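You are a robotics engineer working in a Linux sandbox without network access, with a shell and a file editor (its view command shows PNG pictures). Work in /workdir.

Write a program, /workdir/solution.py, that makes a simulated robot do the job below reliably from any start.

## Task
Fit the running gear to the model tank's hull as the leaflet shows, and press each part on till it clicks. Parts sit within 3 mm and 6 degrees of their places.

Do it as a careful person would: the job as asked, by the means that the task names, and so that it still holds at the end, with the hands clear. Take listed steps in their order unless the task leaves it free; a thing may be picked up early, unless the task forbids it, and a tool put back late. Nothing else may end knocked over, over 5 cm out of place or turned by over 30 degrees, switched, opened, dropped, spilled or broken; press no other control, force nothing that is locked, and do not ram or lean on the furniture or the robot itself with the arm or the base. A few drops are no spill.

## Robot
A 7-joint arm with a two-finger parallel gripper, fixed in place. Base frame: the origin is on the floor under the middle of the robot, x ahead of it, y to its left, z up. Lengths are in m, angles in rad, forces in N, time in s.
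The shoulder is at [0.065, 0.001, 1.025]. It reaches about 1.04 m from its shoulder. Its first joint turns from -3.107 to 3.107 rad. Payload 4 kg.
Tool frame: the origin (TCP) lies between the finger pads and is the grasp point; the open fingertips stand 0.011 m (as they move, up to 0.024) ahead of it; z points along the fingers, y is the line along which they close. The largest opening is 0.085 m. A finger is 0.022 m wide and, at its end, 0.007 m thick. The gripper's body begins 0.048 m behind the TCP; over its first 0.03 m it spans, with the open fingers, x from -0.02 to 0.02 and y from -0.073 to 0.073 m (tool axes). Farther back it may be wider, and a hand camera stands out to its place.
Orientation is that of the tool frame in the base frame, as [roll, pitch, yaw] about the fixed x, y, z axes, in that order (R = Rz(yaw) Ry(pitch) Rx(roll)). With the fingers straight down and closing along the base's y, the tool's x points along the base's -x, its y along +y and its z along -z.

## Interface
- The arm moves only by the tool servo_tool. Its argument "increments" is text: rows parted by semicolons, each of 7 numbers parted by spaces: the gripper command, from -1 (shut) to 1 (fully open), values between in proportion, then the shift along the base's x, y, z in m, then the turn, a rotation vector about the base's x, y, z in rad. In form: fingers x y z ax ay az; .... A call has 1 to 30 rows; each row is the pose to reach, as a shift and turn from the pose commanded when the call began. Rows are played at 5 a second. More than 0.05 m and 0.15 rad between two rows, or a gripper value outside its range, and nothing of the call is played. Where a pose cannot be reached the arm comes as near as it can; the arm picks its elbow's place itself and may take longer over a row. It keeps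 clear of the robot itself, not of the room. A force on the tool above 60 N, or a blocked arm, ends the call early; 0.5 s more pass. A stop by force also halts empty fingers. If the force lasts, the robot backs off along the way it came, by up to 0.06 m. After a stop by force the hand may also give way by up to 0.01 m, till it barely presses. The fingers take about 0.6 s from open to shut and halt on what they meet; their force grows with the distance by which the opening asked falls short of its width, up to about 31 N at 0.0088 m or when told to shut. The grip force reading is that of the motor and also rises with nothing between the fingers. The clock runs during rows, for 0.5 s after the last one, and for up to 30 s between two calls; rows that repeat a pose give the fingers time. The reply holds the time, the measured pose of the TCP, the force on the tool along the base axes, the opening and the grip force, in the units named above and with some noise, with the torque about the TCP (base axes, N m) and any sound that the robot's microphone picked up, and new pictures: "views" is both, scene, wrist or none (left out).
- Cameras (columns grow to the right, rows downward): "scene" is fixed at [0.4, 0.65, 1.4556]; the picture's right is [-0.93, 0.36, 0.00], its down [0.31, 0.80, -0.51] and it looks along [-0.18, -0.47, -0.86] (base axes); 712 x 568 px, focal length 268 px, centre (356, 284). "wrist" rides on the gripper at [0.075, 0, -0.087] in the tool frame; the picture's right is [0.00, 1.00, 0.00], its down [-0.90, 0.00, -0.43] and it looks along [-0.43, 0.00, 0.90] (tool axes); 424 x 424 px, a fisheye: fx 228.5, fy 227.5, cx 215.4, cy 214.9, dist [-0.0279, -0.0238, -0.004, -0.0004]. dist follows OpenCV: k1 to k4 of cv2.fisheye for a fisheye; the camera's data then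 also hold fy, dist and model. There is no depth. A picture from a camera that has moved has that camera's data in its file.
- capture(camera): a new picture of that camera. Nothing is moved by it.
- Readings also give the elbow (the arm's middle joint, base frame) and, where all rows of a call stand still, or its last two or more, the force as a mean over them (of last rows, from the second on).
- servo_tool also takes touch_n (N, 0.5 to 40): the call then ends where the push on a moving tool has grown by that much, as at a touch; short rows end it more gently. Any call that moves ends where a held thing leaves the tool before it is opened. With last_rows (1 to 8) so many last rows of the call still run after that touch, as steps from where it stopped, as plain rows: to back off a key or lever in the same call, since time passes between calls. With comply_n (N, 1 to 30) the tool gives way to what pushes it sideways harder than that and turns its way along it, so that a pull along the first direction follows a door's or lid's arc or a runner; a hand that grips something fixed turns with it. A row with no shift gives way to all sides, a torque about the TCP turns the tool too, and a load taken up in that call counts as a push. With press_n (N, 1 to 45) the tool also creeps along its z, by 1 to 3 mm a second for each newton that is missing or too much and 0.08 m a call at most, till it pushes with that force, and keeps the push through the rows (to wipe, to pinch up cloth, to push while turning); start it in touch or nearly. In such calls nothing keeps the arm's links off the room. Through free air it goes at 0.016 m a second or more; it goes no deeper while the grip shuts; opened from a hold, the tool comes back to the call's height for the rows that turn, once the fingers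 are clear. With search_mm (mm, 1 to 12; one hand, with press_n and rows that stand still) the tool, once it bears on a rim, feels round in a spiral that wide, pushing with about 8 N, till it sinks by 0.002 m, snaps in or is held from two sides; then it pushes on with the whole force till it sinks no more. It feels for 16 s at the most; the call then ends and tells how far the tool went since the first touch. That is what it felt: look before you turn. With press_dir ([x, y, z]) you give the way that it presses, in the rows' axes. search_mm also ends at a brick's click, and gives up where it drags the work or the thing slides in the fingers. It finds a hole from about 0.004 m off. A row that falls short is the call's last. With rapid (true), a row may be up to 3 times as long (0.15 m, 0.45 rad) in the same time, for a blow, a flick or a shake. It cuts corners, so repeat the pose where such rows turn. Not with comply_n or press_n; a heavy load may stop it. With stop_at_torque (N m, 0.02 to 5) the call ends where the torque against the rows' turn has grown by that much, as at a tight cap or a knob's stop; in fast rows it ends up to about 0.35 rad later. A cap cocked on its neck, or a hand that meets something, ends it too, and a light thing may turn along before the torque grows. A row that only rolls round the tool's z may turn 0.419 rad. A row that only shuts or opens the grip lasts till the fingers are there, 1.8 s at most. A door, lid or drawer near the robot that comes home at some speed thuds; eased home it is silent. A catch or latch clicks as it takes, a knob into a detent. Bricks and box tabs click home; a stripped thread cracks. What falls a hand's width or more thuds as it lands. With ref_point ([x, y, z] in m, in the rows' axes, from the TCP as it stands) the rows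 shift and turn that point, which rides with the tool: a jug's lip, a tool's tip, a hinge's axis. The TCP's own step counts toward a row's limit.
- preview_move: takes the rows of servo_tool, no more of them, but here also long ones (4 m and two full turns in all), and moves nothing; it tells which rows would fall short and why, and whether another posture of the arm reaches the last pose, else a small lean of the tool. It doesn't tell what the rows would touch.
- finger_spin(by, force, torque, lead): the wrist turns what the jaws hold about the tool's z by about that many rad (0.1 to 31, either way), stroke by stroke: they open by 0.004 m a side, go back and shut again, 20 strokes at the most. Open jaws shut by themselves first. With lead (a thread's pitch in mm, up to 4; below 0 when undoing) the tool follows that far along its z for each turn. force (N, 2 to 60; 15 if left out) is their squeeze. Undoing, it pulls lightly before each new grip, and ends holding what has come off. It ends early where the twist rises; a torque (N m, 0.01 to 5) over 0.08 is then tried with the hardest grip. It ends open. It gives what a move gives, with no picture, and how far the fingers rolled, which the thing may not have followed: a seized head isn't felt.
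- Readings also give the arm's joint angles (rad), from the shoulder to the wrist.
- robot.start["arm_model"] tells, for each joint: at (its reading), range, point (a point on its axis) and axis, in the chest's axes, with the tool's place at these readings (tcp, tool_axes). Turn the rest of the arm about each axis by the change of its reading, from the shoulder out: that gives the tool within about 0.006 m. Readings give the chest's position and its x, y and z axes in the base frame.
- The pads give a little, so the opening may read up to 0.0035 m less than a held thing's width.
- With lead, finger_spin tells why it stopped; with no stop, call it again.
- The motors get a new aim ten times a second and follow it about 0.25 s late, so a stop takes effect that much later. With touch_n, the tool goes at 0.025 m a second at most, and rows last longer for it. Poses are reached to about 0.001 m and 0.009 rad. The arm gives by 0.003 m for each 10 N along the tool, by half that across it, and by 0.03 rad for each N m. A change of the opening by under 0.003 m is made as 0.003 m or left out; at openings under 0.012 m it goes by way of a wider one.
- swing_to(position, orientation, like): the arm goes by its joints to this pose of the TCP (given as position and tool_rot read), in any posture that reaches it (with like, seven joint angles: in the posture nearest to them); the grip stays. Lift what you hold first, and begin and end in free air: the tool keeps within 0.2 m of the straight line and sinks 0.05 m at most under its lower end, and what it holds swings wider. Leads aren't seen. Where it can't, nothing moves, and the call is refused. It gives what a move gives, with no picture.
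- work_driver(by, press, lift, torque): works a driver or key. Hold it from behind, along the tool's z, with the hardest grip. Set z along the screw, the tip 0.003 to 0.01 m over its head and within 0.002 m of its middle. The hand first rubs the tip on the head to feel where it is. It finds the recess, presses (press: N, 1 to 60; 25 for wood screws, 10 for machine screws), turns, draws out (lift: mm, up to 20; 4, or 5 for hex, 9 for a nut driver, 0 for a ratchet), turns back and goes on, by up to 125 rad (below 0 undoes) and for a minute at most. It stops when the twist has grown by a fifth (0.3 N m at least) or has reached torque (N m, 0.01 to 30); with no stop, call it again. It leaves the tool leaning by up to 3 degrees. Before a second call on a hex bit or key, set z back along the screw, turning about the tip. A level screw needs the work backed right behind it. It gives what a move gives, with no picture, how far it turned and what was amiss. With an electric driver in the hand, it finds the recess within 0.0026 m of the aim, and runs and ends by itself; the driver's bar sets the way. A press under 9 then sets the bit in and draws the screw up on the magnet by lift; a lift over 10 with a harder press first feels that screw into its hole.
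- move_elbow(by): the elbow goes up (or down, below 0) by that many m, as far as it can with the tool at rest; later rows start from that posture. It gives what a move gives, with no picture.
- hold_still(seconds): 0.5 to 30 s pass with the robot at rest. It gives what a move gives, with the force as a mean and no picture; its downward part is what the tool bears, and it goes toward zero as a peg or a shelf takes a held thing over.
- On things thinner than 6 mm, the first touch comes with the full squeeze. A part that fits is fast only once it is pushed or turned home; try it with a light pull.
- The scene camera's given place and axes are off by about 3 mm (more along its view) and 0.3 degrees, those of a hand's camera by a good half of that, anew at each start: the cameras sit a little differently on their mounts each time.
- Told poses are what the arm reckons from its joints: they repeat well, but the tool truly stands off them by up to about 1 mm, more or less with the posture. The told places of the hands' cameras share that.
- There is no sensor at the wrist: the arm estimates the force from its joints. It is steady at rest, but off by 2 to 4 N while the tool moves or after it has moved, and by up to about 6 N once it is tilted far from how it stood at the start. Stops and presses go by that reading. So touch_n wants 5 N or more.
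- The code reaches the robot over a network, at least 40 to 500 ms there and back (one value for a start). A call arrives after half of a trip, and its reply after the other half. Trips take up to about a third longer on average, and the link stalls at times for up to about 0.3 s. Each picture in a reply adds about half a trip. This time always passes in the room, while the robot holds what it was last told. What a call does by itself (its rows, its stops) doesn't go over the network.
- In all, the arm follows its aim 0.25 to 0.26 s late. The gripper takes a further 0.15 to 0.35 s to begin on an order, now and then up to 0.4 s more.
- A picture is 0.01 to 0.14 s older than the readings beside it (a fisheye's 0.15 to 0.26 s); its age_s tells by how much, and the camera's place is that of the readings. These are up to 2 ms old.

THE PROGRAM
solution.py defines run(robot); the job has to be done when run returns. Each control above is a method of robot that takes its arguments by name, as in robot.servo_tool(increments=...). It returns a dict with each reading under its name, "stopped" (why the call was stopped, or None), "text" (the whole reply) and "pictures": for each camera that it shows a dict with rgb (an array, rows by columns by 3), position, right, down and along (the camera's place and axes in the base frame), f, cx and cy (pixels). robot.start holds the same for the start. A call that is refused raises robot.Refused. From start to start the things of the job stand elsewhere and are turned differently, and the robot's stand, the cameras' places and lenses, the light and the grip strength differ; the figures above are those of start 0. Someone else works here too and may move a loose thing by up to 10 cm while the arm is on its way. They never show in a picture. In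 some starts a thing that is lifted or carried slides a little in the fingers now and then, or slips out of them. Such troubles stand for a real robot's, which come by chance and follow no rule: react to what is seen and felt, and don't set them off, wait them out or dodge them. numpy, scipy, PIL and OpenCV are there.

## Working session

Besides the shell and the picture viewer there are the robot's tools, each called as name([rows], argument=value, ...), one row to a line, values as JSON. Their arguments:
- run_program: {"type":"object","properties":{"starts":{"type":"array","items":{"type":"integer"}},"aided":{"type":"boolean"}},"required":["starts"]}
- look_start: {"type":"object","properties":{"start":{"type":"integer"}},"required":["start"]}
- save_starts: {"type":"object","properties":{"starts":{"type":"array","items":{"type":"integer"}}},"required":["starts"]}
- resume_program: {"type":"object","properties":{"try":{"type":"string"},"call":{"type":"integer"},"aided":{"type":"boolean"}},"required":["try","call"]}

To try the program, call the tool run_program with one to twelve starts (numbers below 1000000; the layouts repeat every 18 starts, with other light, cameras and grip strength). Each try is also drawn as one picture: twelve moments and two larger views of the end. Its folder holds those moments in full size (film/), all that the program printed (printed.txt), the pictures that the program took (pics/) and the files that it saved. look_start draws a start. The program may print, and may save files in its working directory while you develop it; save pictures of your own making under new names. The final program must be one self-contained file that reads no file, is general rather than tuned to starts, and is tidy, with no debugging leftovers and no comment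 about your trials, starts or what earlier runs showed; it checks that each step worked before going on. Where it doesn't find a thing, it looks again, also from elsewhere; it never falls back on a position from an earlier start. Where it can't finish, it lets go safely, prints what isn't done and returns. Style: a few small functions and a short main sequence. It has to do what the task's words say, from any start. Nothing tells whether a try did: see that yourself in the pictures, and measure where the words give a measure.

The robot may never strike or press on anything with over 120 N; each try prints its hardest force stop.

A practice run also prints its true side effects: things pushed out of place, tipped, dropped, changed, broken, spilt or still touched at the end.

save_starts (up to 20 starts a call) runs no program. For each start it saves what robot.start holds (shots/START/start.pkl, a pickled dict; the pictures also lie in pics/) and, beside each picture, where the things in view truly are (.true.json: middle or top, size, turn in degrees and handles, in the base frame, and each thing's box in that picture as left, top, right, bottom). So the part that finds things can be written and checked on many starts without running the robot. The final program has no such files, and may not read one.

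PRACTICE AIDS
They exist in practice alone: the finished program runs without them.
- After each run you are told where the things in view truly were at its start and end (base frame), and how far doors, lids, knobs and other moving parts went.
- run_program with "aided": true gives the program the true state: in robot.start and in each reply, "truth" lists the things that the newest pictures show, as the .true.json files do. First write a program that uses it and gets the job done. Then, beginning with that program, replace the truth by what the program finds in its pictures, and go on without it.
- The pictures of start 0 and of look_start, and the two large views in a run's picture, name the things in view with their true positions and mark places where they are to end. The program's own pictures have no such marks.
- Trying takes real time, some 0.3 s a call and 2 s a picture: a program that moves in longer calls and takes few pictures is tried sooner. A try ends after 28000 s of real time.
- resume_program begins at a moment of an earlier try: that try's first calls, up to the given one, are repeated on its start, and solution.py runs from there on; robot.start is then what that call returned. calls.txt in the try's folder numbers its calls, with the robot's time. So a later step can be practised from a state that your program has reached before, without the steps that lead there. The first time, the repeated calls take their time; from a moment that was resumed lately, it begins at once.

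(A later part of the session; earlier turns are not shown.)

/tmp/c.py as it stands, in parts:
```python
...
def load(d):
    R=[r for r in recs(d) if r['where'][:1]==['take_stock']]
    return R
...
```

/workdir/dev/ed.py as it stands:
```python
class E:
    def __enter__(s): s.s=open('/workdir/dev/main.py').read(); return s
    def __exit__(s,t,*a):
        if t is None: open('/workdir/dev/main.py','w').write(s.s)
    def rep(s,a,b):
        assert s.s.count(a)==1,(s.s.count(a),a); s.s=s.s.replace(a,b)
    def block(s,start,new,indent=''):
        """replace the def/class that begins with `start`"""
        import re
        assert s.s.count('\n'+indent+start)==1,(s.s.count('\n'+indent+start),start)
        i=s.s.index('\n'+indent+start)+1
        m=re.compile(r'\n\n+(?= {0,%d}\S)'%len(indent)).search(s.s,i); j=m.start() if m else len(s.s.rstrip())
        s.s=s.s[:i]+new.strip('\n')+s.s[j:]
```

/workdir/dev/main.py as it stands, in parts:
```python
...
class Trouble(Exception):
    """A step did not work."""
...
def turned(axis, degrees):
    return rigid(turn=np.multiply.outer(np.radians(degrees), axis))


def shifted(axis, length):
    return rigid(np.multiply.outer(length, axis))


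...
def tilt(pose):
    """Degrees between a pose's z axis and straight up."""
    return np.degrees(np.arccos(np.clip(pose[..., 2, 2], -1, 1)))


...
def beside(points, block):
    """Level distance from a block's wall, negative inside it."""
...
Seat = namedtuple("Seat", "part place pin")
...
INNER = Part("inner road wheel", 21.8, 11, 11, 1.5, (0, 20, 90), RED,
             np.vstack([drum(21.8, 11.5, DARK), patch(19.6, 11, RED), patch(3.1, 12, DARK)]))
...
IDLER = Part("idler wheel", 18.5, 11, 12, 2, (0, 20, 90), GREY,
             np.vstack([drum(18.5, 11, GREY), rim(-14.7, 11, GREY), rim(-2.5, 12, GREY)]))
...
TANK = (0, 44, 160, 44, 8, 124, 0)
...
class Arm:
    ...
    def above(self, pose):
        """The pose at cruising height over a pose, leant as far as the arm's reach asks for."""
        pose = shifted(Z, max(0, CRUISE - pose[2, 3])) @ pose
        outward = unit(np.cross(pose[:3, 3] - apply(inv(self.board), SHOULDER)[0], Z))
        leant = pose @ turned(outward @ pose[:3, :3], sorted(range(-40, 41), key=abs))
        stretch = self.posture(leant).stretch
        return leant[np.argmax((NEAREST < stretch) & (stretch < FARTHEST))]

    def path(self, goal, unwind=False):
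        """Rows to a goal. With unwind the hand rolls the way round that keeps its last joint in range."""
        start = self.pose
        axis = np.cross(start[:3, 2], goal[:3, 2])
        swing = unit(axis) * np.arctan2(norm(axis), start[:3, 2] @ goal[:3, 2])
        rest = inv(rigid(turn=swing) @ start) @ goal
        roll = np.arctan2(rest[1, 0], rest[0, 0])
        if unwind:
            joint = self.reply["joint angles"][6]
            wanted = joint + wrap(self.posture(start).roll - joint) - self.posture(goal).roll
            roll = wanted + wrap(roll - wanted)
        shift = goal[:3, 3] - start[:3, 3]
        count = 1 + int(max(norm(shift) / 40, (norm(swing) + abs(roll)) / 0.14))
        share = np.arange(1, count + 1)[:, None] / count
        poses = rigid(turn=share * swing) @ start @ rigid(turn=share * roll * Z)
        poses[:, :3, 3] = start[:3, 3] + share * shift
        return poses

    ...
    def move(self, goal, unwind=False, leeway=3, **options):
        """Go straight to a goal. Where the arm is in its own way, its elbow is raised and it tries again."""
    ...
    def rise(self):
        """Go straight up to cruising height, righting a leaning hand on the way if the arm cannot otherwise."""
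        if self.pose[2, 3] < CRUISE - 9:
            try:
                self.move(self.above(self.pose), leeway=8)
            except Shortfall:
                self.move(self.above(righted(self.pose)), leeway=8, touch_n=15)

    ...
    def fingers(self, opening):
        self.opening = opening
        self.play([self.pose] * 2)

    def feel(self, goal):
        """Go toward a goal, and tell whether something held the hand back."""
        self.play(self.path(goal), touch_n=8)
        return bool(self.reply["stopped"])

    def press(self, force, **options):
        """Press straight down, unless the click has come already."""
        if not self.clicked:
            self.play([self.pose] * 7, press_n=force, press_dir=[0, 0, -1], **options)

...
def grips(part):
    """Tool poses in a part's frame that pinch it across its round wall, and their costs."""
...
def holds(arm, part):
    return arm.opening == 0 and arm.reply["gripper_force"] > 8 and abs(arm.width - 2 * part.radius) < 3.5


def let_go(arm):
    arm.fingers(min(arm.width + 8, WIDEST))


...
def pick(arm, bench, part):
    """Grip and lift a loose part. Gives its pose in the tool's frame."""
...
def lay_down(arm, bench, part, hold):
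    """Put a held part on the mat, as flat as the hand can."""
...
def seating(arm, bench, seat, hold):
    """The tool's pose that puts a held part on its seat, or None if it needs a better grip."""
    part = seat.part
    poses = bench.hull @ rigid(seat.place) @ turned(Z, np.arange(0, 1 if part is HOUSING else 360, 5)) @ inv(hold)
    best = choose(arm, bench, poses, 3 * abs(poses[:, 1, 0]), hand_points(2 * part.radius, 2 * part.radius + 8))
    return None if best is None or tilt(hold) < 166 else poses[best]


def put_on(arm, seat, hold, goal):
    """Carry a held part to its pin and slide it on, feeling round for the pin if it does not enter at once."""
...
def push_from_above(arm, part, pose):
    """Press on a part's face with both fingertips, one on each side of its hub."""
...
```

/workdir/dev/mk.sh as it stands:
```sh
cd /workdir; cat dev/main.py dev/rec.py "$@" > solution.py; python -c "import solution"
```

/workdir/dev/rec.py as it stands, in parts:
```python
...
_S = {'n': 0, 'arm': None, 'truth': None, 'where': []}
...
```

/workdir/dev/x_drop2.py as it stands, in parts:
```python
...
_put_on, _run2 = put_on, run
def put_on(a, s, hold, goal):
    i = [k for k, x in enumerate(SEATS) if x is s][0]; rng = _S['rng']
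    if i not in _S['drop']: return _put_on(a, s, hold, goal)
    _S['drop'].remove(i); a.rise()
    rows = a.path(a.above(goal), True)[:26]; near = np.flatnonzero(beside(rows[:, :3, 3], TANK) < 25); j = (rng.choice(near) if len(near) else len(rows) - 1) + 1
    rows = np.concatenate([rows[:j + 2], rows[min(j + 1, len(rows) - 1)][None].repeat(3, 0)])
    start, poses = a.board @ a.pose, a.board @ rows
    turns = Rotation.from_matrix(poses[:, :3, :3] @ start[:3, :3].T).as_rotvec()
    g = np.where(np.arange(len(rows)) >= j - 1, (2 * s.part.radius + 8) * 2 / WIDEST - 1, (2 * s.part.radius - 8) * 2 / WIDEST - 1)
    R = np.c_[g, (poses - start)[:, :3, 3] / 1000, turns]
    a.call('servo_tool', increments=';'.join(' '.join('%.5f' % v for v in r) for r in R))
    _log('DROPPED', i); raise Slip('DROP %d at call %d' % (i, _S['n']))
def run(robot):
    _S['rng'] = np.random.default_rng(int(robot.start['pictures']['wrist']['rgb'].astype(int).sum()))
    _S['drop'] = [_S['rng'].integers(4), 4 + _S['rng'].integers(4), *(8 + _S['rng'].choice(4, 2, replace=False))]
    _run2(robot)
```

```bash
cd /workdir && cp dev/main.py dev/main_v6.py && cat > /tmp/e.py <<'EOF'
from ed import E
with E() as e:
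    e.rep('''# rests: about how many degrees from upright it can lie. Inner and idler wheels are alike on both sides.
''','''# rests: about how many degrees from upright it can be seen to lie.
''')
    e.rep('''
SEATS = [*(Seat(INNER''','''
# Inner and idler wheels look alike from both sides, but click only one way round.
TWO_FACED = {INNER.name, IDLER.name}
OVER = shifted(Z, 11) @ turned(X, 180)

SEATS = [*(Seat(INNER''')
    e.rep('''in str(self.reply["stopped"]) and not self.clicked:''','''in str(self.reply["stopped"]) and self.opening == 0 and not self.clicked:''')
    e.rep('''        self.snags = []         # tool poses where a step for the present seat failed
''','''        self.snags = []         # tool poses where a step for the present seat failed
        self.laid = None        # pose in which the part for the present seat was last laid down
''')
    e.rep('''    def blocks(self):
''','''    def face(self, part, pose):
        """The turn that takes a part's seen pose to its true one, going by how it was laid down."""
        known = part.name in TWO_FACED and self.laid is not None and norm((pose - self.laid)[:3, 3]) < 60
        return OVER if known and tilt(inv(self.laid) @ pose) > 90 else np.eye(4)

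    def blocks(self):
''')
    e.rep('''    options, cost = grips(part)
    arm.opening = 2 * part.radius + 11
''','''    options, cost = grips(part)
    options, arm.opening = bench.face(part, pose) @ options, 2 * part.radius + 11
''')
    e.rep('''    hold = inv(arm.pose) @ pose
''','''    hold = inv(arm.pose) @ pose @ bench.face(part, pose)
''')
    e.rep('''    bench.loose.insert(0, (part, (poses[best] @ hold)[:3, 3]))
''','''    bench.laid = poses[best] @ hold
    bench.loose.insert(0, (part, bench.laid[:3, 3]))
''')
    e.block('def press_home(','''
def press_home(arm, part, hold):
    """Press the part that is held on its pin. Tells whether it clicks, or else holds against a light pull."""
    grip = arm.pose
    arm.press(22)
    let_go(arm)
    if not arm.clicked:
        push_from_above(arm, part, grip @ hold)
    if not arm.clicked:
        arm.fingers(2 * part.radius + 8)
        arm.move(grip, touch_n=8)
        arm.fingers(0)
        if not arm.feel(shifted(Z, 12) @ grip):
            return False
        let_go(arm)
    return True
''')
    e.block('def fit(','''
def recover(arm, bench, part, trouble):
    """Take note of a step that failed, and open the fingers if they have lost the part."""
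    print(f"{part.name}: {trouble}")
    bench.snags.append(arm.pose)
    if isinstance(trouble, Slip):
        bench.tumbled.add(part.name)
    if not holds(arm, part):
        let_go(arm)
        bench.disturbed = True


def fit(arm, bench, seat):
    """Fill a seat. A part that is held askew or does not go on is laid on the mat and gripped anew."""
    part, hold = seat.part, None
    bench.snags, bench.laid, arm.clicked = [], None, False
    for tries_left in reversed(range(12)):
        try:
            if hold is not None and holds(arm, part):
                lay_down(arm, bench, part, hold)
            if not tries_left:
                break
            hold = pick(arm, bench, part)
            goal = seating(arm, bench, seat, hold)
            if goal is not None:
                put_on(arm, seat, hold, goal)
                if press_home(arm, part, hold):
                    return
                hold = hold @ OVER if part.name in bench.tumbled & TWO_FACED else hold
                raise Trouble("it does not click")
        except Trouble as trouble:
            recover(arm, bench, part, trouble)
            if arm.clicked:
                return let_go(arm)
    raise Trouble(f"the {part.name} would not go on")
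''')
    e.rep('''            fit(arm, bench, seat)
''','''            fit(arm, bench, seat)
            bench.fitted.append(seat)
''')
EOF
dev/py /tmp/e.py && grep -n "feel\|touch" runs/019_start16/log.txt | sed -n 1,3p >/dev/null; grep -B8 -m1 "press_home TROUBLE it does not click" runs/019_start16/log.txt | cut -c1-200;  grep -A14 -m1 "press_home TROUBLE it does not click" runs/019_start16/log.txt | cut -c1-200; for d in runs/01[57]_*; do awk '/^push_from_above/{p=1;n=0;next} p&&/^   #/{n++} /^press_home/{if(p&&n>0)print FILENAME, n; p=0}' $d/log.txt; done
```

```text
   #183 343s servo [-49.4  19.2 129.9] t0>-135 h135 w24.5/4 f[-7.4 -2.7 36.3] press_n press_dir    q [-0.8  1.1  0.2]
   #184 343s servo [-49.7  18.2 147.2] t0>85 h135 w23.6/0 f[ 0.4 -0.4  0.6]     q [-0.8  1.1  0.2]
   #185 344s servo [-49.3  19.  164.3] t0>-115 h135 w23.6/0 f[1.3 0.1 0.8]     q [-0.8  1.1  0.2]
push_from_above (0.0) None
   #186 346s servo [-49.4  19.  164.4] t0>-115 h135 w51.5/0 f[1.2 0.1 0.8]     q [-0.8  1.1  0.2]
   #187 348s servo [-49.9  18.3 120.4] t1>133 h135 w51.5/0 f[1.2 0.  1.7] touch_n    q [-0.8  1.   0.2]
   #188 350s servo [-49.7  18.3 120.9] t1>133 h135 w44.0/41 f[ 0.6 -0.2  1.6]     q [-0.8  1.   0.2]
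   #189 351s servo [-47.6  19.  132.7] t1>133 h135 w44.0/41 f[0.4 0.1 0.3] touch_n    q [-0.8  1.1  0.2]
press_home TROUBLE it does not click
press_home TROUBLE it does not click
choose (0.1) [260.1 -40.   24.7] t0>-170 h100 cost 0.1 strain 0.0 overlap 0.0
   #190 352s servo [-48.   18.9 164.8] t1>133 h135 w44.0/40 f[ 0.2 -1.2  0.2]     q [-0.8  1.2  0.2]
   #191 354s servo [259.5 -40.5 164.8] t0>-118 h100 w44.0/41 f[ 0.8 -0.4  1.3]     q [-0.7  1.1  0.4]
   #192 360s servo [260.6 -39.2  25.7] t0>95 h100 w44.0/41 f[ 1.  -0.8  3.2] touch_n    q [-0.5  0.8  0.3]
   #193 362s servo [260.2 -39.5  24.7] t0>82 h100 w52.4/0 f[ 0.1 -1.3  1.8]     q [-0.5  0.8  0.3]
lay_down (0.1) None
   #194 364s servo [260.5 -39.5 164.6] t0>95 h100 w52.4/0 f[ 0.2 -0.1  1.7]     q [-0.7  1.1  0.4]
   #195 366s servo [225.6 -39.8 164.9] t0>90 h180 w85.3/0 f[ 0.  -0.5  0.3]     q [-1.   1.2  1.5]
   #196 368s servo [225.6 -39.8 164.9] t0>90 h180 w85.3/0 f[ 0.1 -0.4  0.4] views    q [-1.   1.2  1.5]
   #197 370s servo [ 384.3 -139.1  165.8] t0>12 h-180 w85.3/0 f[1.  0.4 0.8]     q [-1.   1.3  1.9]
   #198 372s servo [ 384.4 -139.1  165.7] t0>12 h-180 w85.3/0 f[1.  0.3 0.9] views    q [-1.   1.3  1.9]
   #199 373s servo [385.4  58.6 164.8] t0>107 h180 w85.3/0 f[0.3 0.  1.1]     q [-0.9  1.6  1.9]
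   #200 374s servo [384.5  58.9 164.9] t0>130 h180 w85.3/0 f[0.8 0.9 0.5] views    q [-0.9  1.5  1.9]
recognise (3.4) inner road wheel [260.2 -39.2   5.7] t1>-122 h-135 s0.78 TRUE [259.8 -38.9   5.4] t180 yaw53
```

```bash
cd /workdir && ls shots | tr '\n' ' ' && python - <<'EOF'
import pickle
S=[tuple(pickle.load(open(f'/workdir/shots/{s}/start.pkl','rb'))['joint angles']) for s in (0,1,2,9,16)]
src=open('/workdir/dev/x_drop2.py').read()
src=src.replace("    _S['drop'].remove(i); a.rise()\n    rows = a.path(a.above(goal), True)[:26]; near = np.flatnonzero(beside(rows[:, :3, 3], TANK) < 25); j = (rng.choice(near) if len(near) else len(rows) - 1) + 1\n",
"""    _S['drop'].remove(i)
    if _S['near']:
        a.rise(); rows = a.path(a.above(goal), True)[:26]; near = np.flatnonzero(beside(rows[:, :3, 3], TANK) < 25); j = (rng.choice(near) if len(near) else len(rows) - 1) + 1
    elif rng.random() < 0.5:
        rows = a.path(a.above(a.pose)); j = rng.integers(1, len(rows)) + 1
    else:
        a.rise(); rows = a.path(a.above(goal), True)[:26]; j = rng.integers(0, min(len(rows), 3)) + 1
""")
src=src.replace("    _run2(robot)","    _S['near'] = any(np.allclose(robot.start['joint angles'], q, atol=0.004) for q in %r)\n    if not _S['near']: _S['drop'] += [k for k in range(8, 12) if k not in _S['drop']]\n    _run2(robot)"%(S,))
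open('/workdir/dev/x_drop3.py','w').write(src); print(S)
EOF
sh dev/mk.sh dev/x_drop3.py
```

```text
0 1 10 11 12 13 14 15 16 17 2 3 4 5 50 6 7 8 9 [(1.696, 0.157, -0.014, 1.442, 0.002, 1.543, 1.431), (-0.216, 0.344, -0.846, 1.599, 0.265, 1.318, 2.475), (2.21, -0.712, 1.386, 1.461, 0.716, 1.773, 2.433), (0.848, 0.304, 0.017, 1.478, -0.005, 1.358, 2.309), (0.021, 0.227, -0.642, 1.491, 0.138, 1.47, 2.477)]
```

run_program(starts=[0,1,2,9,16,7,10,11,12,14,15,19], aided=true)

```text
start 0: the program ran to its end; ended at 1557 s after 750 calls; force stops 0; side effects: none; picture: runs/020_start0/film.png
truly, at the start (base frame, m): inner road wheel middle [0.299, 0.61, 0.763], turned -45.0 degrees; outer road wheel middle [0.634, 0.33, 0.759], turned 175.0 degrees; inner road wheel middle [0.251, 0.67, 0.763], turned -45.0 degrees; outer road wheel middle [0.537, 0.141, 0.759], turned -120.0 degrees; inner road wheel middle [0.243, 0.554, 0.763], turned -45.0 degrees; outer road wheel middle [0.472, 0.207, 0.759], turned 176.0 degrees; inner road wheel middle [0.194, 0.613, 0.763], turned -45.0 degrees; outer road wheel middle [0.711, 0.276, 0.759], turned -121.0 degrees; idler wheel middle [0.144, 0.544, 0.757], turned 110.0 degrees; final drive housing middle [0.56, 0.215, 0.764], turned 138.0 degrees; drive sprocket middle [0.341, 0.402, 0.761], turned 42.0 degrees; sprocket hub cover middle [0.317, 0.339, 0.757], turned 113.0 degrees
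truly, at the end (base frame, m): inner road wheel middle [0.385, 0.455, 0.852], turned 144.0 degrees; outer road wheel middle [0.405, 0.435, 0.868], turned 169.0 degrees; inner road wheel middle [0.346, 0.494, 0.852], turned -45.0 degrees; outer road wheel middle [0.365, 0.474, 0.868], turned 70.0 degrees; inner road wheel middle [0.464, 0.375, 0.852], turned -43.0 degrees; outer road wheel middle [0.444, 0.395, 0.868], turned -174.0 degrees; inner road wheel middle [0.425, 0.415, 0.852], turned -56.0 degrees; outer road wheel middle [0.484, 0.356, 0.868], turned -23.0 degrees; idler wheel middle [0.341, 0.544, 0.856], turned 165.0 degrees; final drive housing middle [0.539, 0.351, 0.849], turned -46.0 degrees; drive sprocket middle [0.543, 0.348, 0.86], turned -165.0 degrees; sprocket hub cover middle [0.543, 0.348, 0.87], turned 117.0 degrees; tank hull middle [0.44, 0.44, 0.809], turned -45.0 degrees; tank project board middle [0.407, 0.407, 0.752], turned -45.0 degrees; tank leaflet middle [0.679, 0.567, 0.873], turned -53.0 degrees
truly, parts that move: brown carton left bottom flap turns from 90 (shut) to 0 (open) degrees: 0 at the start, 0 to 0 on the way, 0 at the end; brown carton left wall turns from 90 (shut) to 0 (open) degrees: 2 at the start, 2 to 2 on the way, 2 at the end
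inner road wheel: DROP 1 at call 54
outer road wheel: DROP 4 at call 150
outer road wheel: it does not click
outer road wheel: it does not find its pin
outer road wheel: it does not find its pin
idler wheel: DROP 8 at call 383
idler wheel: it does not click
idler wheel: it has slipped out
final drive housing: DROP 9 at call 535
drive sprocket: it has slipped out
drive sprocket: the fingers missed it
clock 1557.2 calls 748

start 1: the program ran to its end; ended at 1226 s after 589 calls; force stops 0; side effects: none; picture: runs/020_start1/film.png
truly, at the start (base frame, m): inner road wheel middle [0.193, 0.575, 0.763], turned -45.0 degrees; outer road wheel middle [0.525, 0.282, 0.763], turned -66.0 degrees; inner road wheel middle [0.145, 0.634, 0.763], turned -45.0 degrees; outer road wheel middle [0.603, 0.251, 0.759], turned -21.0 degrees; inner road wheel middle [0.136, 0.518, 0.763], turned -45.0 degrees; outer road wheel middle [0.374, 0.166, 0.759], turned -1.0 degrees; inner road wheel middle [0.088, 0.578, 0.763], turned -45.0 degrees; outer road wheel middle [0.441, 0.098, 0.759], turned 24.0 degrees; idler wheel middle [0.2, 0.689, 0.752], turned -66.0 degrees; final drive housing middle [0.033, 0.449, 0.761], turned 122.0 degrees; drive sprocket middle [0.236, 0.267, 0.761], turned -137.0 degrees; sprocket hub cover middle [0.443, 0.182, 0.757], turned -42.0 degrees; tank hull middle [0.333, 0.404, 0.809], turned -45.0 degrees; tank project board middle [0.301, 0.371, 0.752], turned -45.0 degrees
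truly, at the end (base frame, m): inner road wheel middle [0.279, 0.419, 0.852], turned -55.0 degrees; outer road wheel middle [0.338, 0.359, 0.868], turned -65.0 degrees; inner road wheel middle [0.239, 0.459, 0.852], turned -54.0 degrees; outer road wheel middle [0.259, 0.439, 0.868], turned -11.0 degrees; inner road wheel middle [0.318, 0.379, 0.852], turned -109.0 degrees; outer road wheel middle [0.377, 0.32, 0.868], turned -12.0 degrees; inner road wheel middle [0.358, 0.339, 0.852], turned -50.0 degrees; outer road wheel middle [0.298, 0.399, 0.868], turned 34.0 degrees; idler wheel middle [0.234, 0.509, 0.856], turned 149.0 degrees; final drive housing middle [0.432, 0.315, 0.849], turned -45.0 degrees; drive sprocket middle [0.436, 0.312, 0.86], turned -152.0 degrees; sprocket hub cover middle [0.436, 0.312, 0.87], turned -22.0 degrees; tank hull middle [0.333, 0.404, 0.809], turned -45.0 degrees; tank project board middle [0.301, 0.372, 0.752], turned -45.0 degrees; tank leaflet middle [0.59, 0.564, 0.873], turned -48.0 degrees
truly, parts that move: brown carton left bottom flap turns from 90 (shut) to 0 (open) degrees: 0 at the start, 0 to 0 on the way, 0 at the end; brown carton left wall turns from 90 (shut) to 0 (open) degrees: 2 at the start, 2 to 2 on the way, 2 at the end
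inner road wheel: DROP 3 at call 97
outer road wheel: DROP 6 at call 191
idler wheel: DROP 8 at call 281
idler wheel: it does not click
final drive housing: DROP 9 at call 410
final drive housing: there is no room to grip it
clock 1225.5 calls 589

start 2: the program ran to its end; ended at 1746 s after 789 calls; force stops 0; side effects: tk wheel5 on the floor; picture: runs/020_start2/film.png
truly, at the start (base frame, m): inner road wheel middle [0.693, 0.22, 0.763], turned -90.0 degrees; outer road wheel middle [0.758, -0.216, 0.759], turned 13.0 degrees; inner road wheel middle [0.701, 0.296, 0.763], turned -90.0 degrees; outer road wheel middle [0.699, -0.324, 0.761], turned 93.0 degrees; inner road wheel middle [0.613, 0.22, 0.763], turned -90.0 degrees; outer road wheel middle [0.761, -0.3, 0.759], turned 89.0 degrees; inner road wheel middle [0.621, 0.296, 0.763], turned -90.0 degrees; outer road wheel middle [0.621, -0.296, 0.766], turned -90.0 degrees; idler wheel middle [0.551, 0.079, 0.757], turned -80.0 degrees; final drive housing middle [0.535, 0.283, 0.761], turned 98.0 degrees; drive sprocket middle [0.473, -0.203, 0.757], turned -114.0 degrees; sprocket hub cover middle [0.527, -0.293, 0.757], turned -2.0 degrees; tank hull middle [0.671, 0.0, 0.809], turned -90.0 degrees; tank project board middle [0.625, 0.0, 0.752], turned -90.0 degrees
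truly, at the end (base frame, m): inner road wheel middle [0.643, 0.049, 0.852], turned -108.0 degrees; outer road wheel middle [0.643, 0.077, 0.868], turned 113.0 degrees; inner road wheel middle [0.643, 0.105, 0.852], turned -170.0 degrees; outer road wheel middle [0.643, 0.021, 0.868], turned -109.0 degrees; inner road wheel middle [0.643, -0.007, 0.852], turned -80.0 degrees; inner road wheel middle [0.643, -0.063, 0.852], turned -95.0 degrees; outer road wheel middle [0.643, -0.035, 0.868], turned -89.0 degrees; idler wheel middle [0.551, 0.079, 0.757], turned -80.0 degrees; final drive housing middle [0.535, 0.283, 0.761], turned 98.0 degrees; drive sprocket middle [0.473, -0.203, 0.757], turned -114.0 degrees; sprocket hub cover middle [0.527, -0.293, 0.757], turned -2.0 degrees; tank hull middle [0.671, 0.0, 0.809], turned -90.0 degrees; tank project board middle [0.625, 0.0, 0.752], turned -90.0 degrees; tank leaflet middle [0.977, 0.078, 0.873], turned -74.0 degrees
truly, parts that move: brown carton left wall turns from 90 (shut) to 0 (open) degrees: 2 at the start, 2 to 2 on the way, 2 at the end; brown carton left top flap turns from 90 (shut) to 0 (open) degrees: 0 at the start, 0 to 0 on the way, 0 at the end; brown carton left bottom flap turns from 90 (shut) to 0 (open) degrees: 0 at the start, 0 to 0 on the way, 0 at the end; brown carton front bottom flap turns from 90 (shut) to 0 (open) degrees: 0 at the start, 0 to 0 on the way, 0 at the end
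inner road wheel: DROP 1 at call 54
outer road wheel: DROP 5 at call 184
outer road wheel: it is nowhere in sight
outer road wheel: it is nowhere in sight
outer road wheel: it is nowhere in sight
outer road wheel: it is nowhere in sight
outer road wheel: it is nowhere in sight
outer road wheel: it is nowhere in sight
outer road wheel: it is nowhere in sight
outer road wheel: it is nowhere in sight
outer road wheel: it is nowhere in sight
outer road wheel: it is nowhere in sight
outer road wheel: it is nowhere in sight
Stopped: the outer road wheel would not go on. Not fitted: outer road wheel, idler wheel, final drive housing, drive sprocket, sprocket hub cover
clock 1745.7 calls 789

start 9: the program ran to its end; ended at 1132 s after 584 calls; force stops 0; side effects: none; picture: runs/020_start9/film.png
truly, at the start (base frame, m): inner road wheel middle [0.493, 0.32, 0.763], turned -90.0 degrees; outer road wheel middle [0.502, -0.094, 0.763], turned -178.0 degrees; inner road wheel middle [0.501, 0.396, 0.763], turned -90.0 degrees; outer road wheel middle [0.391, -0.214, 0.759], turned 55.0 degrees; inner road wheel middle [0.413, 0.32, 0.763], turned -90.0 degrees; outer road wheel middle [0.371, -0.129, 0.759], turned 144.0 degrees; inner road wheel middle [0.421, 0.396, 0.763], turned -90.0 degrees; outer road wheel middle [0.297, -0.089, 0.759], turned -31.0 degrees; idler wheel middle [0.316, 0.201, 0.757], turned -22.0 degrees; final drive housing middle [0.274, 0.29, 0.757], turned 171.0 degrees; drive sprocket middle [0.278, 0.011, 0.758], turned 117.0 degrees; sprocket hub cover middle [0.376, 0.143, 0.757], turned -104.0 degrees; tank hull middle [0.471, 0.1, 0.809], turned -90.0 degrees; tank project board middle [0.425, 0.1, 0.752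], turned -90.0 degrees; tank leaflet middle [0.723, 0.211, 0.873], turned -99.0 degrees
truly, at the end (base frame, m): inner road wheel middle [0.443, 0.149, 0.852], turned -110.0 degrees; outer road wheel middle [0.443, 0.177, 0.868], turned 168.0 degrees; inner road wheel middle [0.443, 0.205, 0.852], turned -53.0 degrees; outer road wheel middle [0.444, 0.009, 0.868], turned 111.0 degrees; inner road wheel middle [0.443, 0.093, 0.852], turned -103.0 degrees; outer road wheel middle [0.443, 0.065, 0.868], turned 164.0 degrees; inner road wheel middle [0.444, 0.037, 0.852], turned -107.0 degrees; outer road wheel middle [0.443, 0.121, 0.868], turned -36.0 degrees; idler wheel middle [0.475, 0.244, 0.856], turned -32.0 degrees; final drive housing middle [0.48, -0.032, 0.849], turned -91.0 degrees; drive sprocket middle [0.48, -0.038, 0.86], turned 88.0 degrees; sprocket hub cover middle [0.48, -0.038, 0.87], turned -130.0 degrees; tank hull middle [0.471, 0.1, 0.809], turned -90.0 degrees; tank project board middle [0.425, 0.1, 0.752], turned -90.0 degrees; tank leaflet middle [0.723, 0.211, 0.873], turned -99.0 degrees
inner road wheel: DROP 0 at call 32
outer road wheel: DROP 7 at call 213
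final drive housing: DROP 9 at call 287
final drive housing: the hand fell short of its aim (stopped in row 1: the force on the tool changed by as much as was asked; the commanded pose now lies on the row's line, as far along as the tool got)
sprocket hub cover: DROP 11 at call 441
sprocket hub cover: it has slipped out
sprocket hub cover: it does not click
sprocket hub cover: it does not click
clock 1132.4 calls 583

start 16: the program ran to its end; ended at 1495 s after 778 calls; force stops 0; side effects: tk drive on the floor; picture: runs/020_start16/film.png
truly, at the start (base frame, m): inner road wheel middle [0.593, 0.22, 0.763], turned -90.0 degrees; outer road wheel middle [0.685, -0.128, 0.754], turned -17.0 degrees; inner road wheel middle [0.601, 0.296, 0.763], turned -90.0 degrees; outer road wheel middle [0.402, -0.247, 0.759], turned -66.0 degrees; inner road wheel middle [0.513, 0.22, 0.763], turned -90.0 degrees; outer road wheel middle [0.448, -0.078, 0.759], turned -127.0 degrees; inner road wheel middle [0.521, 0.296, 0.763], turned -90.0 degrees; outer road wheel middle [0.551, -0.224, 0.759], turned 98.0 degrees; idler wheel middle [0.45, 0.337, 0.754], turned 93.0 degrees; final drive housing middle [0.434, 0.213, 0.761], turned -82.0 degrees; drive sprocket middle [0.403, 0.107, 0.761], turned 175.0 degrees; sprocket hub cover middle [0.399, -0.187, 0.757], turned 43.0 degrees; tank hull middle [0.571, 0.0, 0.809], turned -90.0 degrees; tank project board middle [0.525, 0.0, 0.752], turned -90.0 degrees
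truly, at the end (base frame, m): inner road wheel middle [0.543, 0.049, 0.852], turned 55.0 degrees; outer road wheel middle [0.543, -0.091, 0.868], turned -77.0 degrees; inner road wheel middle [0.543, 0.105, 0.852], turned -90.0 degrees; outer road wheel middle [0.543, 0.077, 0.868], turned -50.0 degrees; inner road wheel middle [0.543, -0.007, 0.852], turned -100.0 degrees; outer road wheel middle [0.543, 0.021, 0.868], turned -172.0 degrees; inner road wheel middle [0.543, -0.063, 0.852], turned -105.0 degrees; outer road wheel middle [0.543, -0.035, 0.868], turned 138.0 degrees; idler wheel middle [0.575, 0.144, 0.856], turned 107.0 degrees; drive sprocket middle [0.403, 0.107, 0.761], turned 175.0 degrees; sprocket hub cover middle [0.399, -0.187, 0.757], turned 43.0 degrees; tank hull middle [0.571, 0.0, 0.809], turned -90.0 degrees; tank project board middle [0.525, 0.0, 0.752], turned -90.0 degrees
truly, parts that move: brown carton left bottom flap turns from 90 (shut) to 0 (open) degrees: 0 at the start, 0 to 0 on the way, 0 at the end; brown carton left wall turns from 90 (shut) to 0 (open) degrees: 2 at the start, 2 to 2 on the way, 2 at the end; brown carton left top flap turns from 90 (shut) to 0 (open) degrees: 0 at the start, 0 to 0 on the way, 0 at the end
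inner road wheel: DROP 1 at call 54
outer road wheel: DROP 4 at call 148
final drive housing: DROP 9 at call 286
final drive housing: it is nowhere in sight
final drive housing: it is nowhere in sight
final drive housing: it is nowhere in sight
final drive housing: it is nowhere in sight
final drive housing: it is nowhere in sight
final drive housing: it is nowhere in sight
final drive housing: it is nowhere in sight
final drive housing: it is nowhere in sight
final drive housing: it is nowhere in sight
final drive housing: it is nowhere in sight
Stopped: the final drive housing would not go on. Not fitted: final drive housing, drive sprocket, sprocket hub cover
clock 1494.7 calls 778

start 7: the program ran to its end; ended at 1303 s after 661 calls; force stops 0; side effects: none; picture: runs/020_start7/film.png
truly, at the start (base frame, m): inner road wheel middle [0.264, 0.575, 0.763], turned -45.0 degrees; outer road wheel middle [0.608, 0.315, 0.759], turned 108.0 degrees; inner road wheel middle [0.216, 0.634, 0.763], turned -45.0 degrees; outer road wheel middle [0.544, 0.117, 0.759], turned 26.0 degrees; inner road wheel middle [0.207, 0.518, 0.763], turned -45.0 degrees; outer road wheel middle [0.458, 0.156, 0.759], turned 108.0 degrees; inner road wheel middle [0.159, 0.578, 0.763], turned -45.0 degrees; outer road wheel middle [0.347, 0.177, 0.755], turned -135.0 degrees; idler wheel middle [0.146, 0.428, 0.757], turned -151.0 degrees; final drive housing middle [0.288, 0.241, 0.757], turned -65.0 degrees; drive sprocket middle [0.193, 0.342, 0.759], turned 43.0 degrees; sprocket hub cover middle [0.25, 0.387, 0.757], turned -86.0 degrees; tank hull middle [0.404, 0.404, 0.809], turned -45.0 degrees; tank project board middle [0.371, 0.371, 0.752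], turned -45.0 degrees
truly, at the end (base frame, m): inner road wheel middle [0.35, 0.419, 0.852], turned -67.0 degrees; outer road wheel middle [0.33, 0.439, 0.868], turned 94.0 degrees; inner road wheel middle [0.31, 0.459, 0.852], turned -50.0 degrees; outer road wheel middle [0.369, 0.399, 0.868], turned 47.0 degrees; inner road wheel middle [0.389, 0.379, 0.852], turned -60.0 degrees; outer road wheel middle [0.409, 0.36, 0.868], turned 117.0 degrees; inner road wheel middle [0.429, 0.34, 0.852], turned -60.0 degrees; outer road wheel middle [0.449, 0.32, 0.868], turned -118.0 degrees; idler wheel middle [0.305, 0.509, 0.856], turned -70.0 degrees; final drive housing middle [0.504, 0.316, 0.849], turned -45.0 degrees; drive sprocket middle [0.507, 0.312, 0.86], turned -5.0 degrees; sprocket hub cover middle [0.507, 0.312, 0.87], turned 29.0 degrees; tank hull middle [0.404, 0.404, 0.809], turned -45.0 degrees; tank project board middle [0.371, 0.372, 0.752], turned -45.0 degrees; tank leaflet middle [0.632, 0.565, 0.873], turned -32.0 degrees
truly, parts that move: brown carton left bottom flap turns from 90 (shut) to 0 (open) degrees: 0 at the start, 0 to 0 on the way, 0 at the end; brown carton left wall turns from 90 (shut) to 0 (open) degrees: 2 at the start, 2 to 2 on the way, 2 at the end; brown carton front bottom flap turns from 90 (shut) to 0 (open) degrees: 0 at the start, 0 to 0 on the way, 0 at the end; brown carton left top flap turns from 90 (shut) to 0 (open) degrees: 0 at the start, 0 to 0 on the way, 0 at the end
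inner road wheel: DROP 1 at call 53
inner road wheel: it has moved
outer road wheel: DROP 5 at call 196
idler wheel: DROP 8 at call 308
idler wheel: it has slipped out
final drive housing: DROP 9 at call 407
drive sprocket: DROP 10 at call 510
drive sprocket: it does not find its pin
drive sprocket: it has slipped out
sprocket hub cover: DROP 11 at call 603
clock 1302.8 calls 659

start 10: the program ran to its end; ended at 1311 s after 610 calls; force stops 0; side effects: none; picture: runs/020_start10/film.png
truly, at the start (base frame, m): inner road wheel middle [0.228, 0.681, 0.763], turned -45.0 degrees; outer road wheel middle [0.598, 0.426, 0.756], turned 7.0 degrees; inner road wheel middle [0.18, 0.74, 0.763], turned -45.0 degrees; outer road wheel middle [0.563, 0.28, 0.763], turned -69.0 degrees; inner road wheel middle [0.172, 0.624, 0.763], turned -45.0 degrees; outer road wheel middle [0.393, 0.272, 0.759], turned -42.0 degrees; inner road wheel middle [0.124, 0.684, 0.763], turned -45.0 degrees; outer road wheel middle [0.687, 0.348, 0.754], turned -61.0 degrees; idler wheel middle [0.111, 0.513, 0.757], turned -62.0 degrees; final drive housing middle [0.087, 0.591, 0.761], turned -58.0 degrees; drive sprocket middle [0.268, 0.392, 0.761], turned 27.0 degrees; sprocket hub cover middle [0.464, 0.341, 0.757], turned 80.0 degrees; tank hull middle [0.368, 0.51, 0.809], turned -45.0 degrees; tank project board middle [0.336, 0.477, 0.752], turned -45.0 degrees
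truly, at the end (base frame, m): inner road wheel middle [0.314, 0.525, 0.852], turned 5.0 degrees; outer road wheel middle [0.334, 0.505, 0.868], turned 9.0 degrees; inner road wheel middle [0.275, 0.565, 0.852], turned -140.0 degrees; outer road wheel middle [0.374, 0.466, 0.868], turned -107.0 degrees; inner road wheel middle [0.354, 0.486, 0.852], turned -60.0 degrees; outer road wheel middle [0.295, 0.545, 0.868], turned 66.0 degrees; inner road wheel middle [0.394, 0.446, 0.852], turned -149.0 degrees; outer road wheel middle [0.414, 0.426, 0.868], turned -45.0 degrees; idler wheel middle [0.27, 0.615, 0.856], turned 10.0 degrees; final drive housing middle [0.468, 0.422, 0.849], turned -45.0 degrees; drive sprocket middle [0.472, 0.419, 0.86], turned 54.0 degrees; sprocket hub cover middle [0.472, 0.419, 0.87], turned -36.0 degrees; tank hull middle [0.369, 0.51, 0.809], turned -45.0 degrees; tank project board middle [0.336, 0.478, 0.752], turned -45.0 degrees; tank leaflet middle [0.609, 0.679, 0.873], turned -35.0 degrees
truly, parts that move: brown carton left top flap turns from 90 (shut) to 0 (open) degrees: 0 at the start, 0 to 0 on the way, 0 at the end
inner road wheel: DROP 3 at call 98
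outer road wheel: DROP 4 at call 150
idler wheel: DROP 8 at call 309
final drive housing: it has moved
final drive housing: DROP 9 at call 388
drive sprocket: DROP 10 at call 473
sprocket hub cover: DROP 11 at call 527
sprocket hub cover: it does not click
clock 1310.7 calls 610

start 11: the program ran to its end; ended at 2131 s after 1035 calls; force stops 0; side effects: none; picture: runs/020_start11/film.png
truly, at the start (base frame, m): inner road wheel middle [0.61, -0.158, 0.763], turned -135.0 degrees; outer road wheel middle [0.311, -0.499, 0.759], turned 57.0 degrees; inner road wheel middle [0.67, -0.11, 0.763], turned -135.0 degrees; outer road wheel middle [0.265, -0.431, 0.759], turned -62.0 degrees; inner road wheel middle [0.554, -0.101, 0.763], turned -135.0 degrees; outer road wheel middle [0.264, -0.612, 0.754], turned 143.0 degrees; inner road wheel middle [0.613, -0.053, 0.763], turned -135.0 degrees; outer road wheel middle [0.116, -0.465, 0.754], turned -156.0 degrees; idler wheel middle [0.501, 0.008, 0.757], turned 74.0 degrees; final drive housing middle [0.158, -0.399, 0.761], turned 109.0 degrees; drive sprocket middle [0.315, -0.275, 0.761], turned -7.0 degrees; sprocket hub cover middle [0.179, -0.233, 0.75], turned 75.0 degrees; tank hull middle [0.439, -0.298, 0.809], turned -135.0 degrees; tank project board middle [0.407, -0.265, 0.752], turned -135.0 degrees
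truly, at the end (base frame, m): inner road wheel middle [0.454, -0.244, 0.852], turned -145.0 degrees; outer road wheel middle [0.474, -0.224, 0.868], turned 45.0 degrees; inner road wheel middle [0.494, -0.204, 0.852], turned -145.0 degrees; outer road wheel middle [0.434, -0.264, 0.868], turned -22.0 degrees; inner road wheel middle [0.414, -0.283, 0.852], turned 165.0 degrees; outer road wheel middle [0.355, -0.342, 0.868], turned 156.0 degrees; inner road wheel middle [0.375, -0.323, 0.852], turned 135.0 degrees; outer road wheel middle [0.394, -0.303, 0.868], turned -143.0 degrees; idler wheel middle [0.544, -0.2, 0.856], turned -34.0 degrees; drive sprocket middle [0.347, -0.401, 0.86], turned 167.0 degrees; sprocket hub cover middle [0.347, -0.401, 0.87], turned 174.0 degrees; tank hull middle [0.439, -0.298, 0.809], turned -135.0 degrees; tank project board middle [0.407, -0.266, 0.752], turned -135.0 degrees; tank leaflet middle [0.732, -0.416, 0.873], turned -141.0 degrees
truly, parts that move: brown carton left top flap turns from 90 (shut) to 0 (open) degrees: 0 at the start, 0 to 0 on the way, 0 at the end; brown carton left bottom flap turns from 90 (shut) to 0 (open) degrees: 0 at the start, 0 to 0 on the way, 0 at the end; brown carton left wall turns from 90 (shut) to 0 (open) degrees: 2 at the start, 2 to 2 on the way, 2 at the end; brown carton front bottom flap turns from 90 (shut) to 0 (open) degrees: 0 at the start, 0 to 0 on the way, 0 at the end
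inner road wheel: DROP 3 at call 94
outer road wheel: DROP 4 at call 147
outer road wheel: it has slipped out
outer road wheel: it has moved
idler wheel: DROP 8 at call 324
final drive housing: DROP 9 at call 376
drive sprocket: DROP 10 at call 479
drive sprocket: it is nowhere in sight
drive sprocket: the fingers missed it
drive sprocket: it is nowhere in sight
drive sprocket: the fingers missed it
sprocket hub cover: DROP 11 at call 903
sprocket hub cover: it does not click
sprocket hub cover: it does not click
clock 2130.9 calls 1034

start 12: the program ran to its end; ended at 1325 s after 586 calls; force stops 0; side effects: none; picture: runs/020_start12/film.png
truly, at the start (base frame, m): inner road wheel middle [0.543, 0.22, 0.763], turned -90.0 degrees; outer road wheel middle [0.641, -0.233, 0.748], turned 83.0 degrees; inner road wheel middle [0.551, 0.296, 0.763], turned -90.0 degrees; outer road wheel middle [0.421, -0.15, 0.759], turned 103.0 degrees; inner road wheel middle [0.463, 0.22, 0.763], turned -90.0 degrees; outer road wheel middle [0.315, -0.059, 0.754], turned -112.0 degrees; inner road wheel middle [0.471, 0.296, 0.763], turned -90.0 degrees; outer road wheel middle [0.467, -0.347, 0.754], turned 31.0 degrees; idler wheel middle [0.338, 0.115, 0.757], turned 28.0 degrees; final drive housing middle [0.358, 0.25, 0.761], turned 127.0 degrees; drive sprocket middle [0.392, -0.237, 0.761], turned -3.0 degrees; sprocket hub cover middle [0.49, -0.204, 0.757], turned 150.0 degrees; tank hull middle [0.521, 0.0, 0.809], turned -90.0 degrees; tank project board middle [0.475, 0.0, 0.752], turned -90.0 degrees
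truly, at the end (base frame, m): inner road wheel middle [0.494, 0.049, 0.852], turned -100.0 degrees; outer road wheel middle [0.494, 0.021, 0.868], turned -177.0 degrees; inner road wheel middle [0.494, 0.105, 0.852], turned -90.0 degrees; outer road wheel middle [0.494, 0.077, 0.868], turned 54.0 degrees; inner road wheel middle [0.494, -0.007, 0.852], turned -91.0 degrees; outer road wheel middle [0.494, -0.035, 0.868], turned -109.0 degrees; inner road wheel middle [0.494, -0.063, 0.852], turned -110.0 degrees; outer road wheel middle [0.494, -0.091, 0.868], turned 29.0 degrees; idler wheel middle [0.525, 0.144, 0.856], turned -53.0 degrees; drive sprocket middle [0.53, -0.138, 0.86], turned 87.0 degrees; sprocket hub cover middle [0.53, -0.138, 0.87], turned 136.0 degrees; tank hull middle [0.522, 0.0, 0.809], turned -90.0 degrees; tank project board middle [0.475, 0.0, 0.752], turned -90.0 degrees; tank leaflet middle [0.812, 0.07, 0.873], turned -97.0 degrees
truly, parts that move: brown carton left wall turns from 90 (shut) to 0 (open) degrees: 2 at the start, 2 to 2 on the way, 2 at the end; brown carton left bottom flap turns from 90 (shut) to 0 (open) degrees: 0 at the start, 0 to 0 on the way, 0 at the end; brown carton left top flap turns from 90 (shut) to 0 (open) degrees: 0 at the start, 0 to 0 on the way, 0 at the end; brown carton front bottom flap turns from 90 (shut) to 0 (open) degrees: 0 at the start, 0 to 0 on the way, 0 at the end
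inner road wheel: DROP 3 at call 98
outer road wheel: DROP 4 at call 149
outer road wheel: it has moved
idler wheel: DROP 8 at call 309
final drive housing: DROP 9 at call 361
drive sprocket: DROP 10 at call 414
sprocket hub cover: DROP 11 at call 472
sprocket hub cover: it does not click
sprocket hub cover: it does not click
clock 1325.2 calls 586

start 14: the program ran to its end; ended at 977 s after 524 calls; force stops 0; side effects: none; picture: runs/020_start14/film.png
truly, at the start (base frame, m): inner road wheel middle [0.122, 0.646, 0.763], turned -45.0 degrees; outer road wheel middle [0.403, 0.488, 0.755], turned 156.0 degrees; inner road wheel middle [0.074, 0.705, 0.763], turned -45.0 degrees; outer road wheel middle [0.515, 0.299, 0.763], turned 105.0 degrees; inner road wheel middle [0.066, 0.589, 0.763], turned -45.0 degrees; outer road wheel middle [0.372, 0.15, 0.759], turned -25.0 degrees; inner road wheel middle [0.018, 0.648, 0.763], turned -45.0 degrees; outer road wheel middle [0.332, 0.231, 0.759], turned 20.0 degrees; idler wheel middle [0.04, 0.487, 0.757], turned -2.0 degrees; final drive housing middle [0.108, 0.377, 0.761], turned -68.0 degrees; drive sprocket middle [0.225, 0.23, 0.756], turned -133.0 degrees; sprocket hub cover middle [0.051, 0.406, 0.746], turned -140.0 degrees
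truly, at the end (base frame, m): inner road wheel middle [0.208, 0.49, 0.852], turned -55.0 degrees; outer road wheel middle [0.268, 0.43, 0.868], turned 104.0 degrees; inner road wheel middle [0.169, 0.529, 0.852], turned -64.0 degrees; outer road wheel middle [0.228, 0.47, 0.868], turned 163.0 degrees; inner road wheel middle [0.248, 0.45, 0.852], turned -3.0 degrees; outer road wheel middle [0.188, 0.509, 0.868], turned 61.0 degrees; inner road wheel middle [0.287, 0.411, 0.852], turned -54.0 degrees; outer road wheel middle [0.307, 0.391, 0.868], turned 5.0 degrees; idler wheel middle [0.164, 0.579, 0.856], turned -37.0 degrees; final drive housing middle [0.362, 0.387, 0.849], turned -46.0 degrees; drive sprocket middle [0.366, 0.383, 0.86], turned -133.0 degrees; sprocket hub cover middle [0.366, 0.383, 0.87], turned 30.0 degrees; tank hull middle [0.263, 0.475, 0.809], turned -45.0 degrees; tank project board middle [0.23, 0.442, 0.752], turned -45.0 degrees; tank leaflet middle [0.399, 0.741, 0.873], turned -56.0 degrees
truly, parts that move: brown carton left bottom flap turns from 90 (shut) to 0 (open) degrees: 0 at the start, 0 to 0 on the way, 0 at the end; brown carton front bottom flap turns from 90 (shut) to 0 (open) degrees: 0 at the start, 0 to 0 on the way, 0 at the end; brown carton left wall turns from 90 (shut) to 0 (open) degrees: 2 at the start, 2 to 2 on the way, 2 at the end; brown carton left top flap turns from 90 (shut) to 0 (open) degrees: 0 at the start, 0 to 0 on the way, 0 at the end
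inner road wheel: DROP 2 at call 74
outer road wheel: DROP 4 at call 147
idler wheel: DROP 8 at call 265
idler wheel: it has moved
final drive housing: DROP 9 at call 344
drive sprocket: DROP 10 at call 429
sprocket hub cover: DROP 11 at call 483
clock 976.5 calls 524

start 15: the program ran to its end; ended at 1786 s after 856 calls; force stops 0; side effects: none; picture: runs/020_start15/film.png
truly, at the start (base frame, m): inner road wheel middle [0.264, 0.646, 0.763], turned -45.0 degrees; outer road wheel middle [0.598, 0.368, 0.759], turned -108.0 degrees; inner road wheel middle [0.216, 0.705, 0.763], turned -45.0 degrees; outer road wheel middle [0.664, 0.243, 0.754], turned 53.0 degrees; inner road wheel middle [0.207, 0.589, 0.763], turned -45.0 degrees; outer road wheel middle [0.381, 0.24, 0.759], turned 19.0 degrees; inner road wheel middle [0.159, 0.648, 0.763], turned -45.0 degrees; outer road wheel middle [0.594, 0.176, 0.755], turned 145.0 degrees; idler wheel middle [0.347, 0.35, 0.765], turned 1.0 degrees; final drive housing middle [0.117, 0.548, 0.761], turned -58.0 degrees; drive sprocket middle [0.471, 0.175, 0.761], turned -162.0 degrees; sprocket hub cover middle [0.485, 0.286, 0.757], turned 63.0 degrees; tank hull middle [0.404, 0.474, 0.809], turned -45.0 degrees; tank project board middle [0.371, 0.442, 0.752], turned -45.0 degrees
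truly, at the end (base frame, m): inner road wheel middle [0.429, 0.41, 0.852], turned -59.0 degrees; outer road wheel middle [0.33, 0.509, 0.868], turned -13.0 degrees; inner road wheel middle [0.31, 0.529, 0.852], turned -53.0 degrees; outer road wheel middle [0.448, 0.39, 0.868], turned 70.0 degrees; inner road wheel middle [0.349, 0.489, 0.852], turned -56.0 degrees; outer road wheel middle [0.369, 0.47, 0.868], turned 39.0 degrees; inner road wheel middle [0.389, 0.45, 0.852], turned -60.0 degrees; outer road wheel middle [0.409, 0.43, 0.868], turned 165.0 degrees; idler wheel middle [0.305, 0.579, 0.856], turned -26.0 degrees; final drive housing middle [0.503, 0.386, 0.849], turned -45.0 degrees; drive sprocket middle [0.507, 0.383, 0.86], turned 140.0 degrees; sprocket hub cover middle [0.55, 0.394, 0.757], turned -29.0 degrees; tank hull middle [0.404, 0.475, 0.809], turned -45.0 degrees; tank project board middle [0.371, 0.442, 0.752], turned -45.0 degrees; tank leaflet middle [0.585, 0.706, 0.873], turned -27.0 degrees
truly, parts that move: brown carton left top flap turns from 90 (shut) to 0 (open) degrees: 0 at the start, 0 to 0 on the way, 0 at the end; brown carton left wall turns from 90 (shut) to 0 (open) degrees: 2 at the start, 2 to 2 on the way, 2 at the end; brown carton left bottom flap turns from 90 (shut) to 0 (open) degrees: 0 at the start, 0 to 0 on the way, 0 at the end
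inner road wheel: DROP 0 at call 32
outer road wheel: DROP 5 at call 168
idler wheel: DROP 8 at call 325
idler wheel: it has moved
final drive housing: DROP 9 at call 403
drive sprocket: DROP 10 at call 454
sprocket hub cover: DROP 11 at call 507
sprocket hub cover: it does not click
sprocket hub cover: there is no room to grip it
sprocket hub cover: there is no room to grip it
sprocket hub cover: it is nowhere in sight
sprocket hub cover: the fingers missed it
sprocket hub cover: there is no room to grip it
sprocket hub cover: there is no room to grip it
sprocket hub cover: it is nowhere in sight
sprocket hub cover: there is no room to grip it
sprocket hub cover: there is no room to grip it
Stopped: the sprocket hub cover would not go on. Not fitted: sprocket hub cover
clock 1785.5 calls 856

start 19: the program ran to its end; ended at 1791 s after 729 calls; force stops 0; side effects: none; picture: runs/020_start19/film.png
truly, at the start (base frame, m): inner road wheel middle [0.193, 0.575, 0.763], turned -45.0 degrees; outer road wheel middle [0.525, 0.282, 0.763], turned -66.0 degrees; inner road wheel middle [0.145, 0.634, 0.763], turned -45.0 degrees; outer road wheel middle [0.603, 0.251, 0.759], turned -21.0 degrees; inner road wheel middle [0.136, 0.518, 0.763], turned -45.0 degrees; outer road wheel middle [0.374, 0.166, 0.759], turned -1.0 degrees; inner road wheel middle [0.088, 0.578, 0.763], turned -45.0 degrees; outer road wheel middle [0.441, 0.098, 0.759], turned 24.0 degrees; idler wheel middle [0.2, 0.689, 0.752], turned -66.0 degrees; final drive housing middle [0.033, 0.449, 0.761], turned 122.0 degrees; drive sprocket middle [0.236, 0.267, 0.761], turned -137.0 degrees; sprocket hub cover middle [0.443, 0.182, 0.757], turned -42.0 degrees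; tank hull middle [0.333, 0.404, 0.809], turned -45.0 degrees
truly, at the end (base frame, m): inner road wheel middle [0.279, 0.419, 0.852], turned -54.0 degrees; outer road wheel middle [0.338, 0.359, 0.868], turned -117.0 degrees; inner road wheel middle [0.239, 0.458, 0.852], turned -75.0 degrees; outer road wheel middle [0.259, 0.439, 0.868], turned -31.0 degrees; inner road wheel middle [0.318, 0.379, 0.852], turned -60.0 degrees; outer road wheel middle [0.378, 0.289, 0.771], turned 17.0 degrees; inner road wheel middle [0.358, 0.34, 0.852], turned -65.0 degrees; outer road wheel middle [0.299, 0.399, 0.868], turned 35.0 degrees; idler wheel middle [0.2, 0.689, 0.752], turned -66.0 degrees; final drive housing middle [0.033, 0.449, 0.761], turned 122.0 degrees; drive sprocket middle [0.236, 0.267, 0.761], turned -137.0 degrees; sprocket hub cover middle [0.443, 0.182, 0.757], turned -42.0 degrees; tank hull middle [0.333, 0.404, 0.809], turned -45.0 degrees; tank project board middle [0.301, 0.371, 0.752], turned -45.0 degrees
truly, parts that move: brown carton left wall turns from 90 (shut) to 0 (open) degrees: 2 at the start, 2 to 2 on the way, 2 at the end; brown carton left bottom flap turns from 90 (shut) to 0 (open) degrees: 0 at the start, 0 to 0 on the way, 0 at the end; brown carton left top flap turns from 90 (shut) to 0 (open) degrees: 0 at the start, 0 to 0 on the way, 0 at the end; brown carton front bottom flap turns from 90 (shut) to 0 (open) degrees: 0 at the start, 0 to 0 on the way, 0 at the end
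inner road wheel: DROP 0 at call 32
outer road wheel: it has moved
outer road wheel: DROP 7 at call 237
outer road wheel: it is nowhere in sight
outer road wheel: it is nowhere in sight
outer road wheel: it is nowhere in sight
outer road wheel: it is nowhere in sight
outer road wheel: it is nowhere in sight
outer road wheel: it is nowhere in sight
outer road wheel: it is nowhere in sight
outer road wheel: it is nowhere in sight
outer road wheel: it is nowhere in sight
outer road wheel: it is nowhere in sight
Stopped: the outer road wheel would not go on. Not fitted: outer road wheel, idler wheel, final drive housing, drive sprocket, sprocket hub cover
clock 1790.9 calls 729
```

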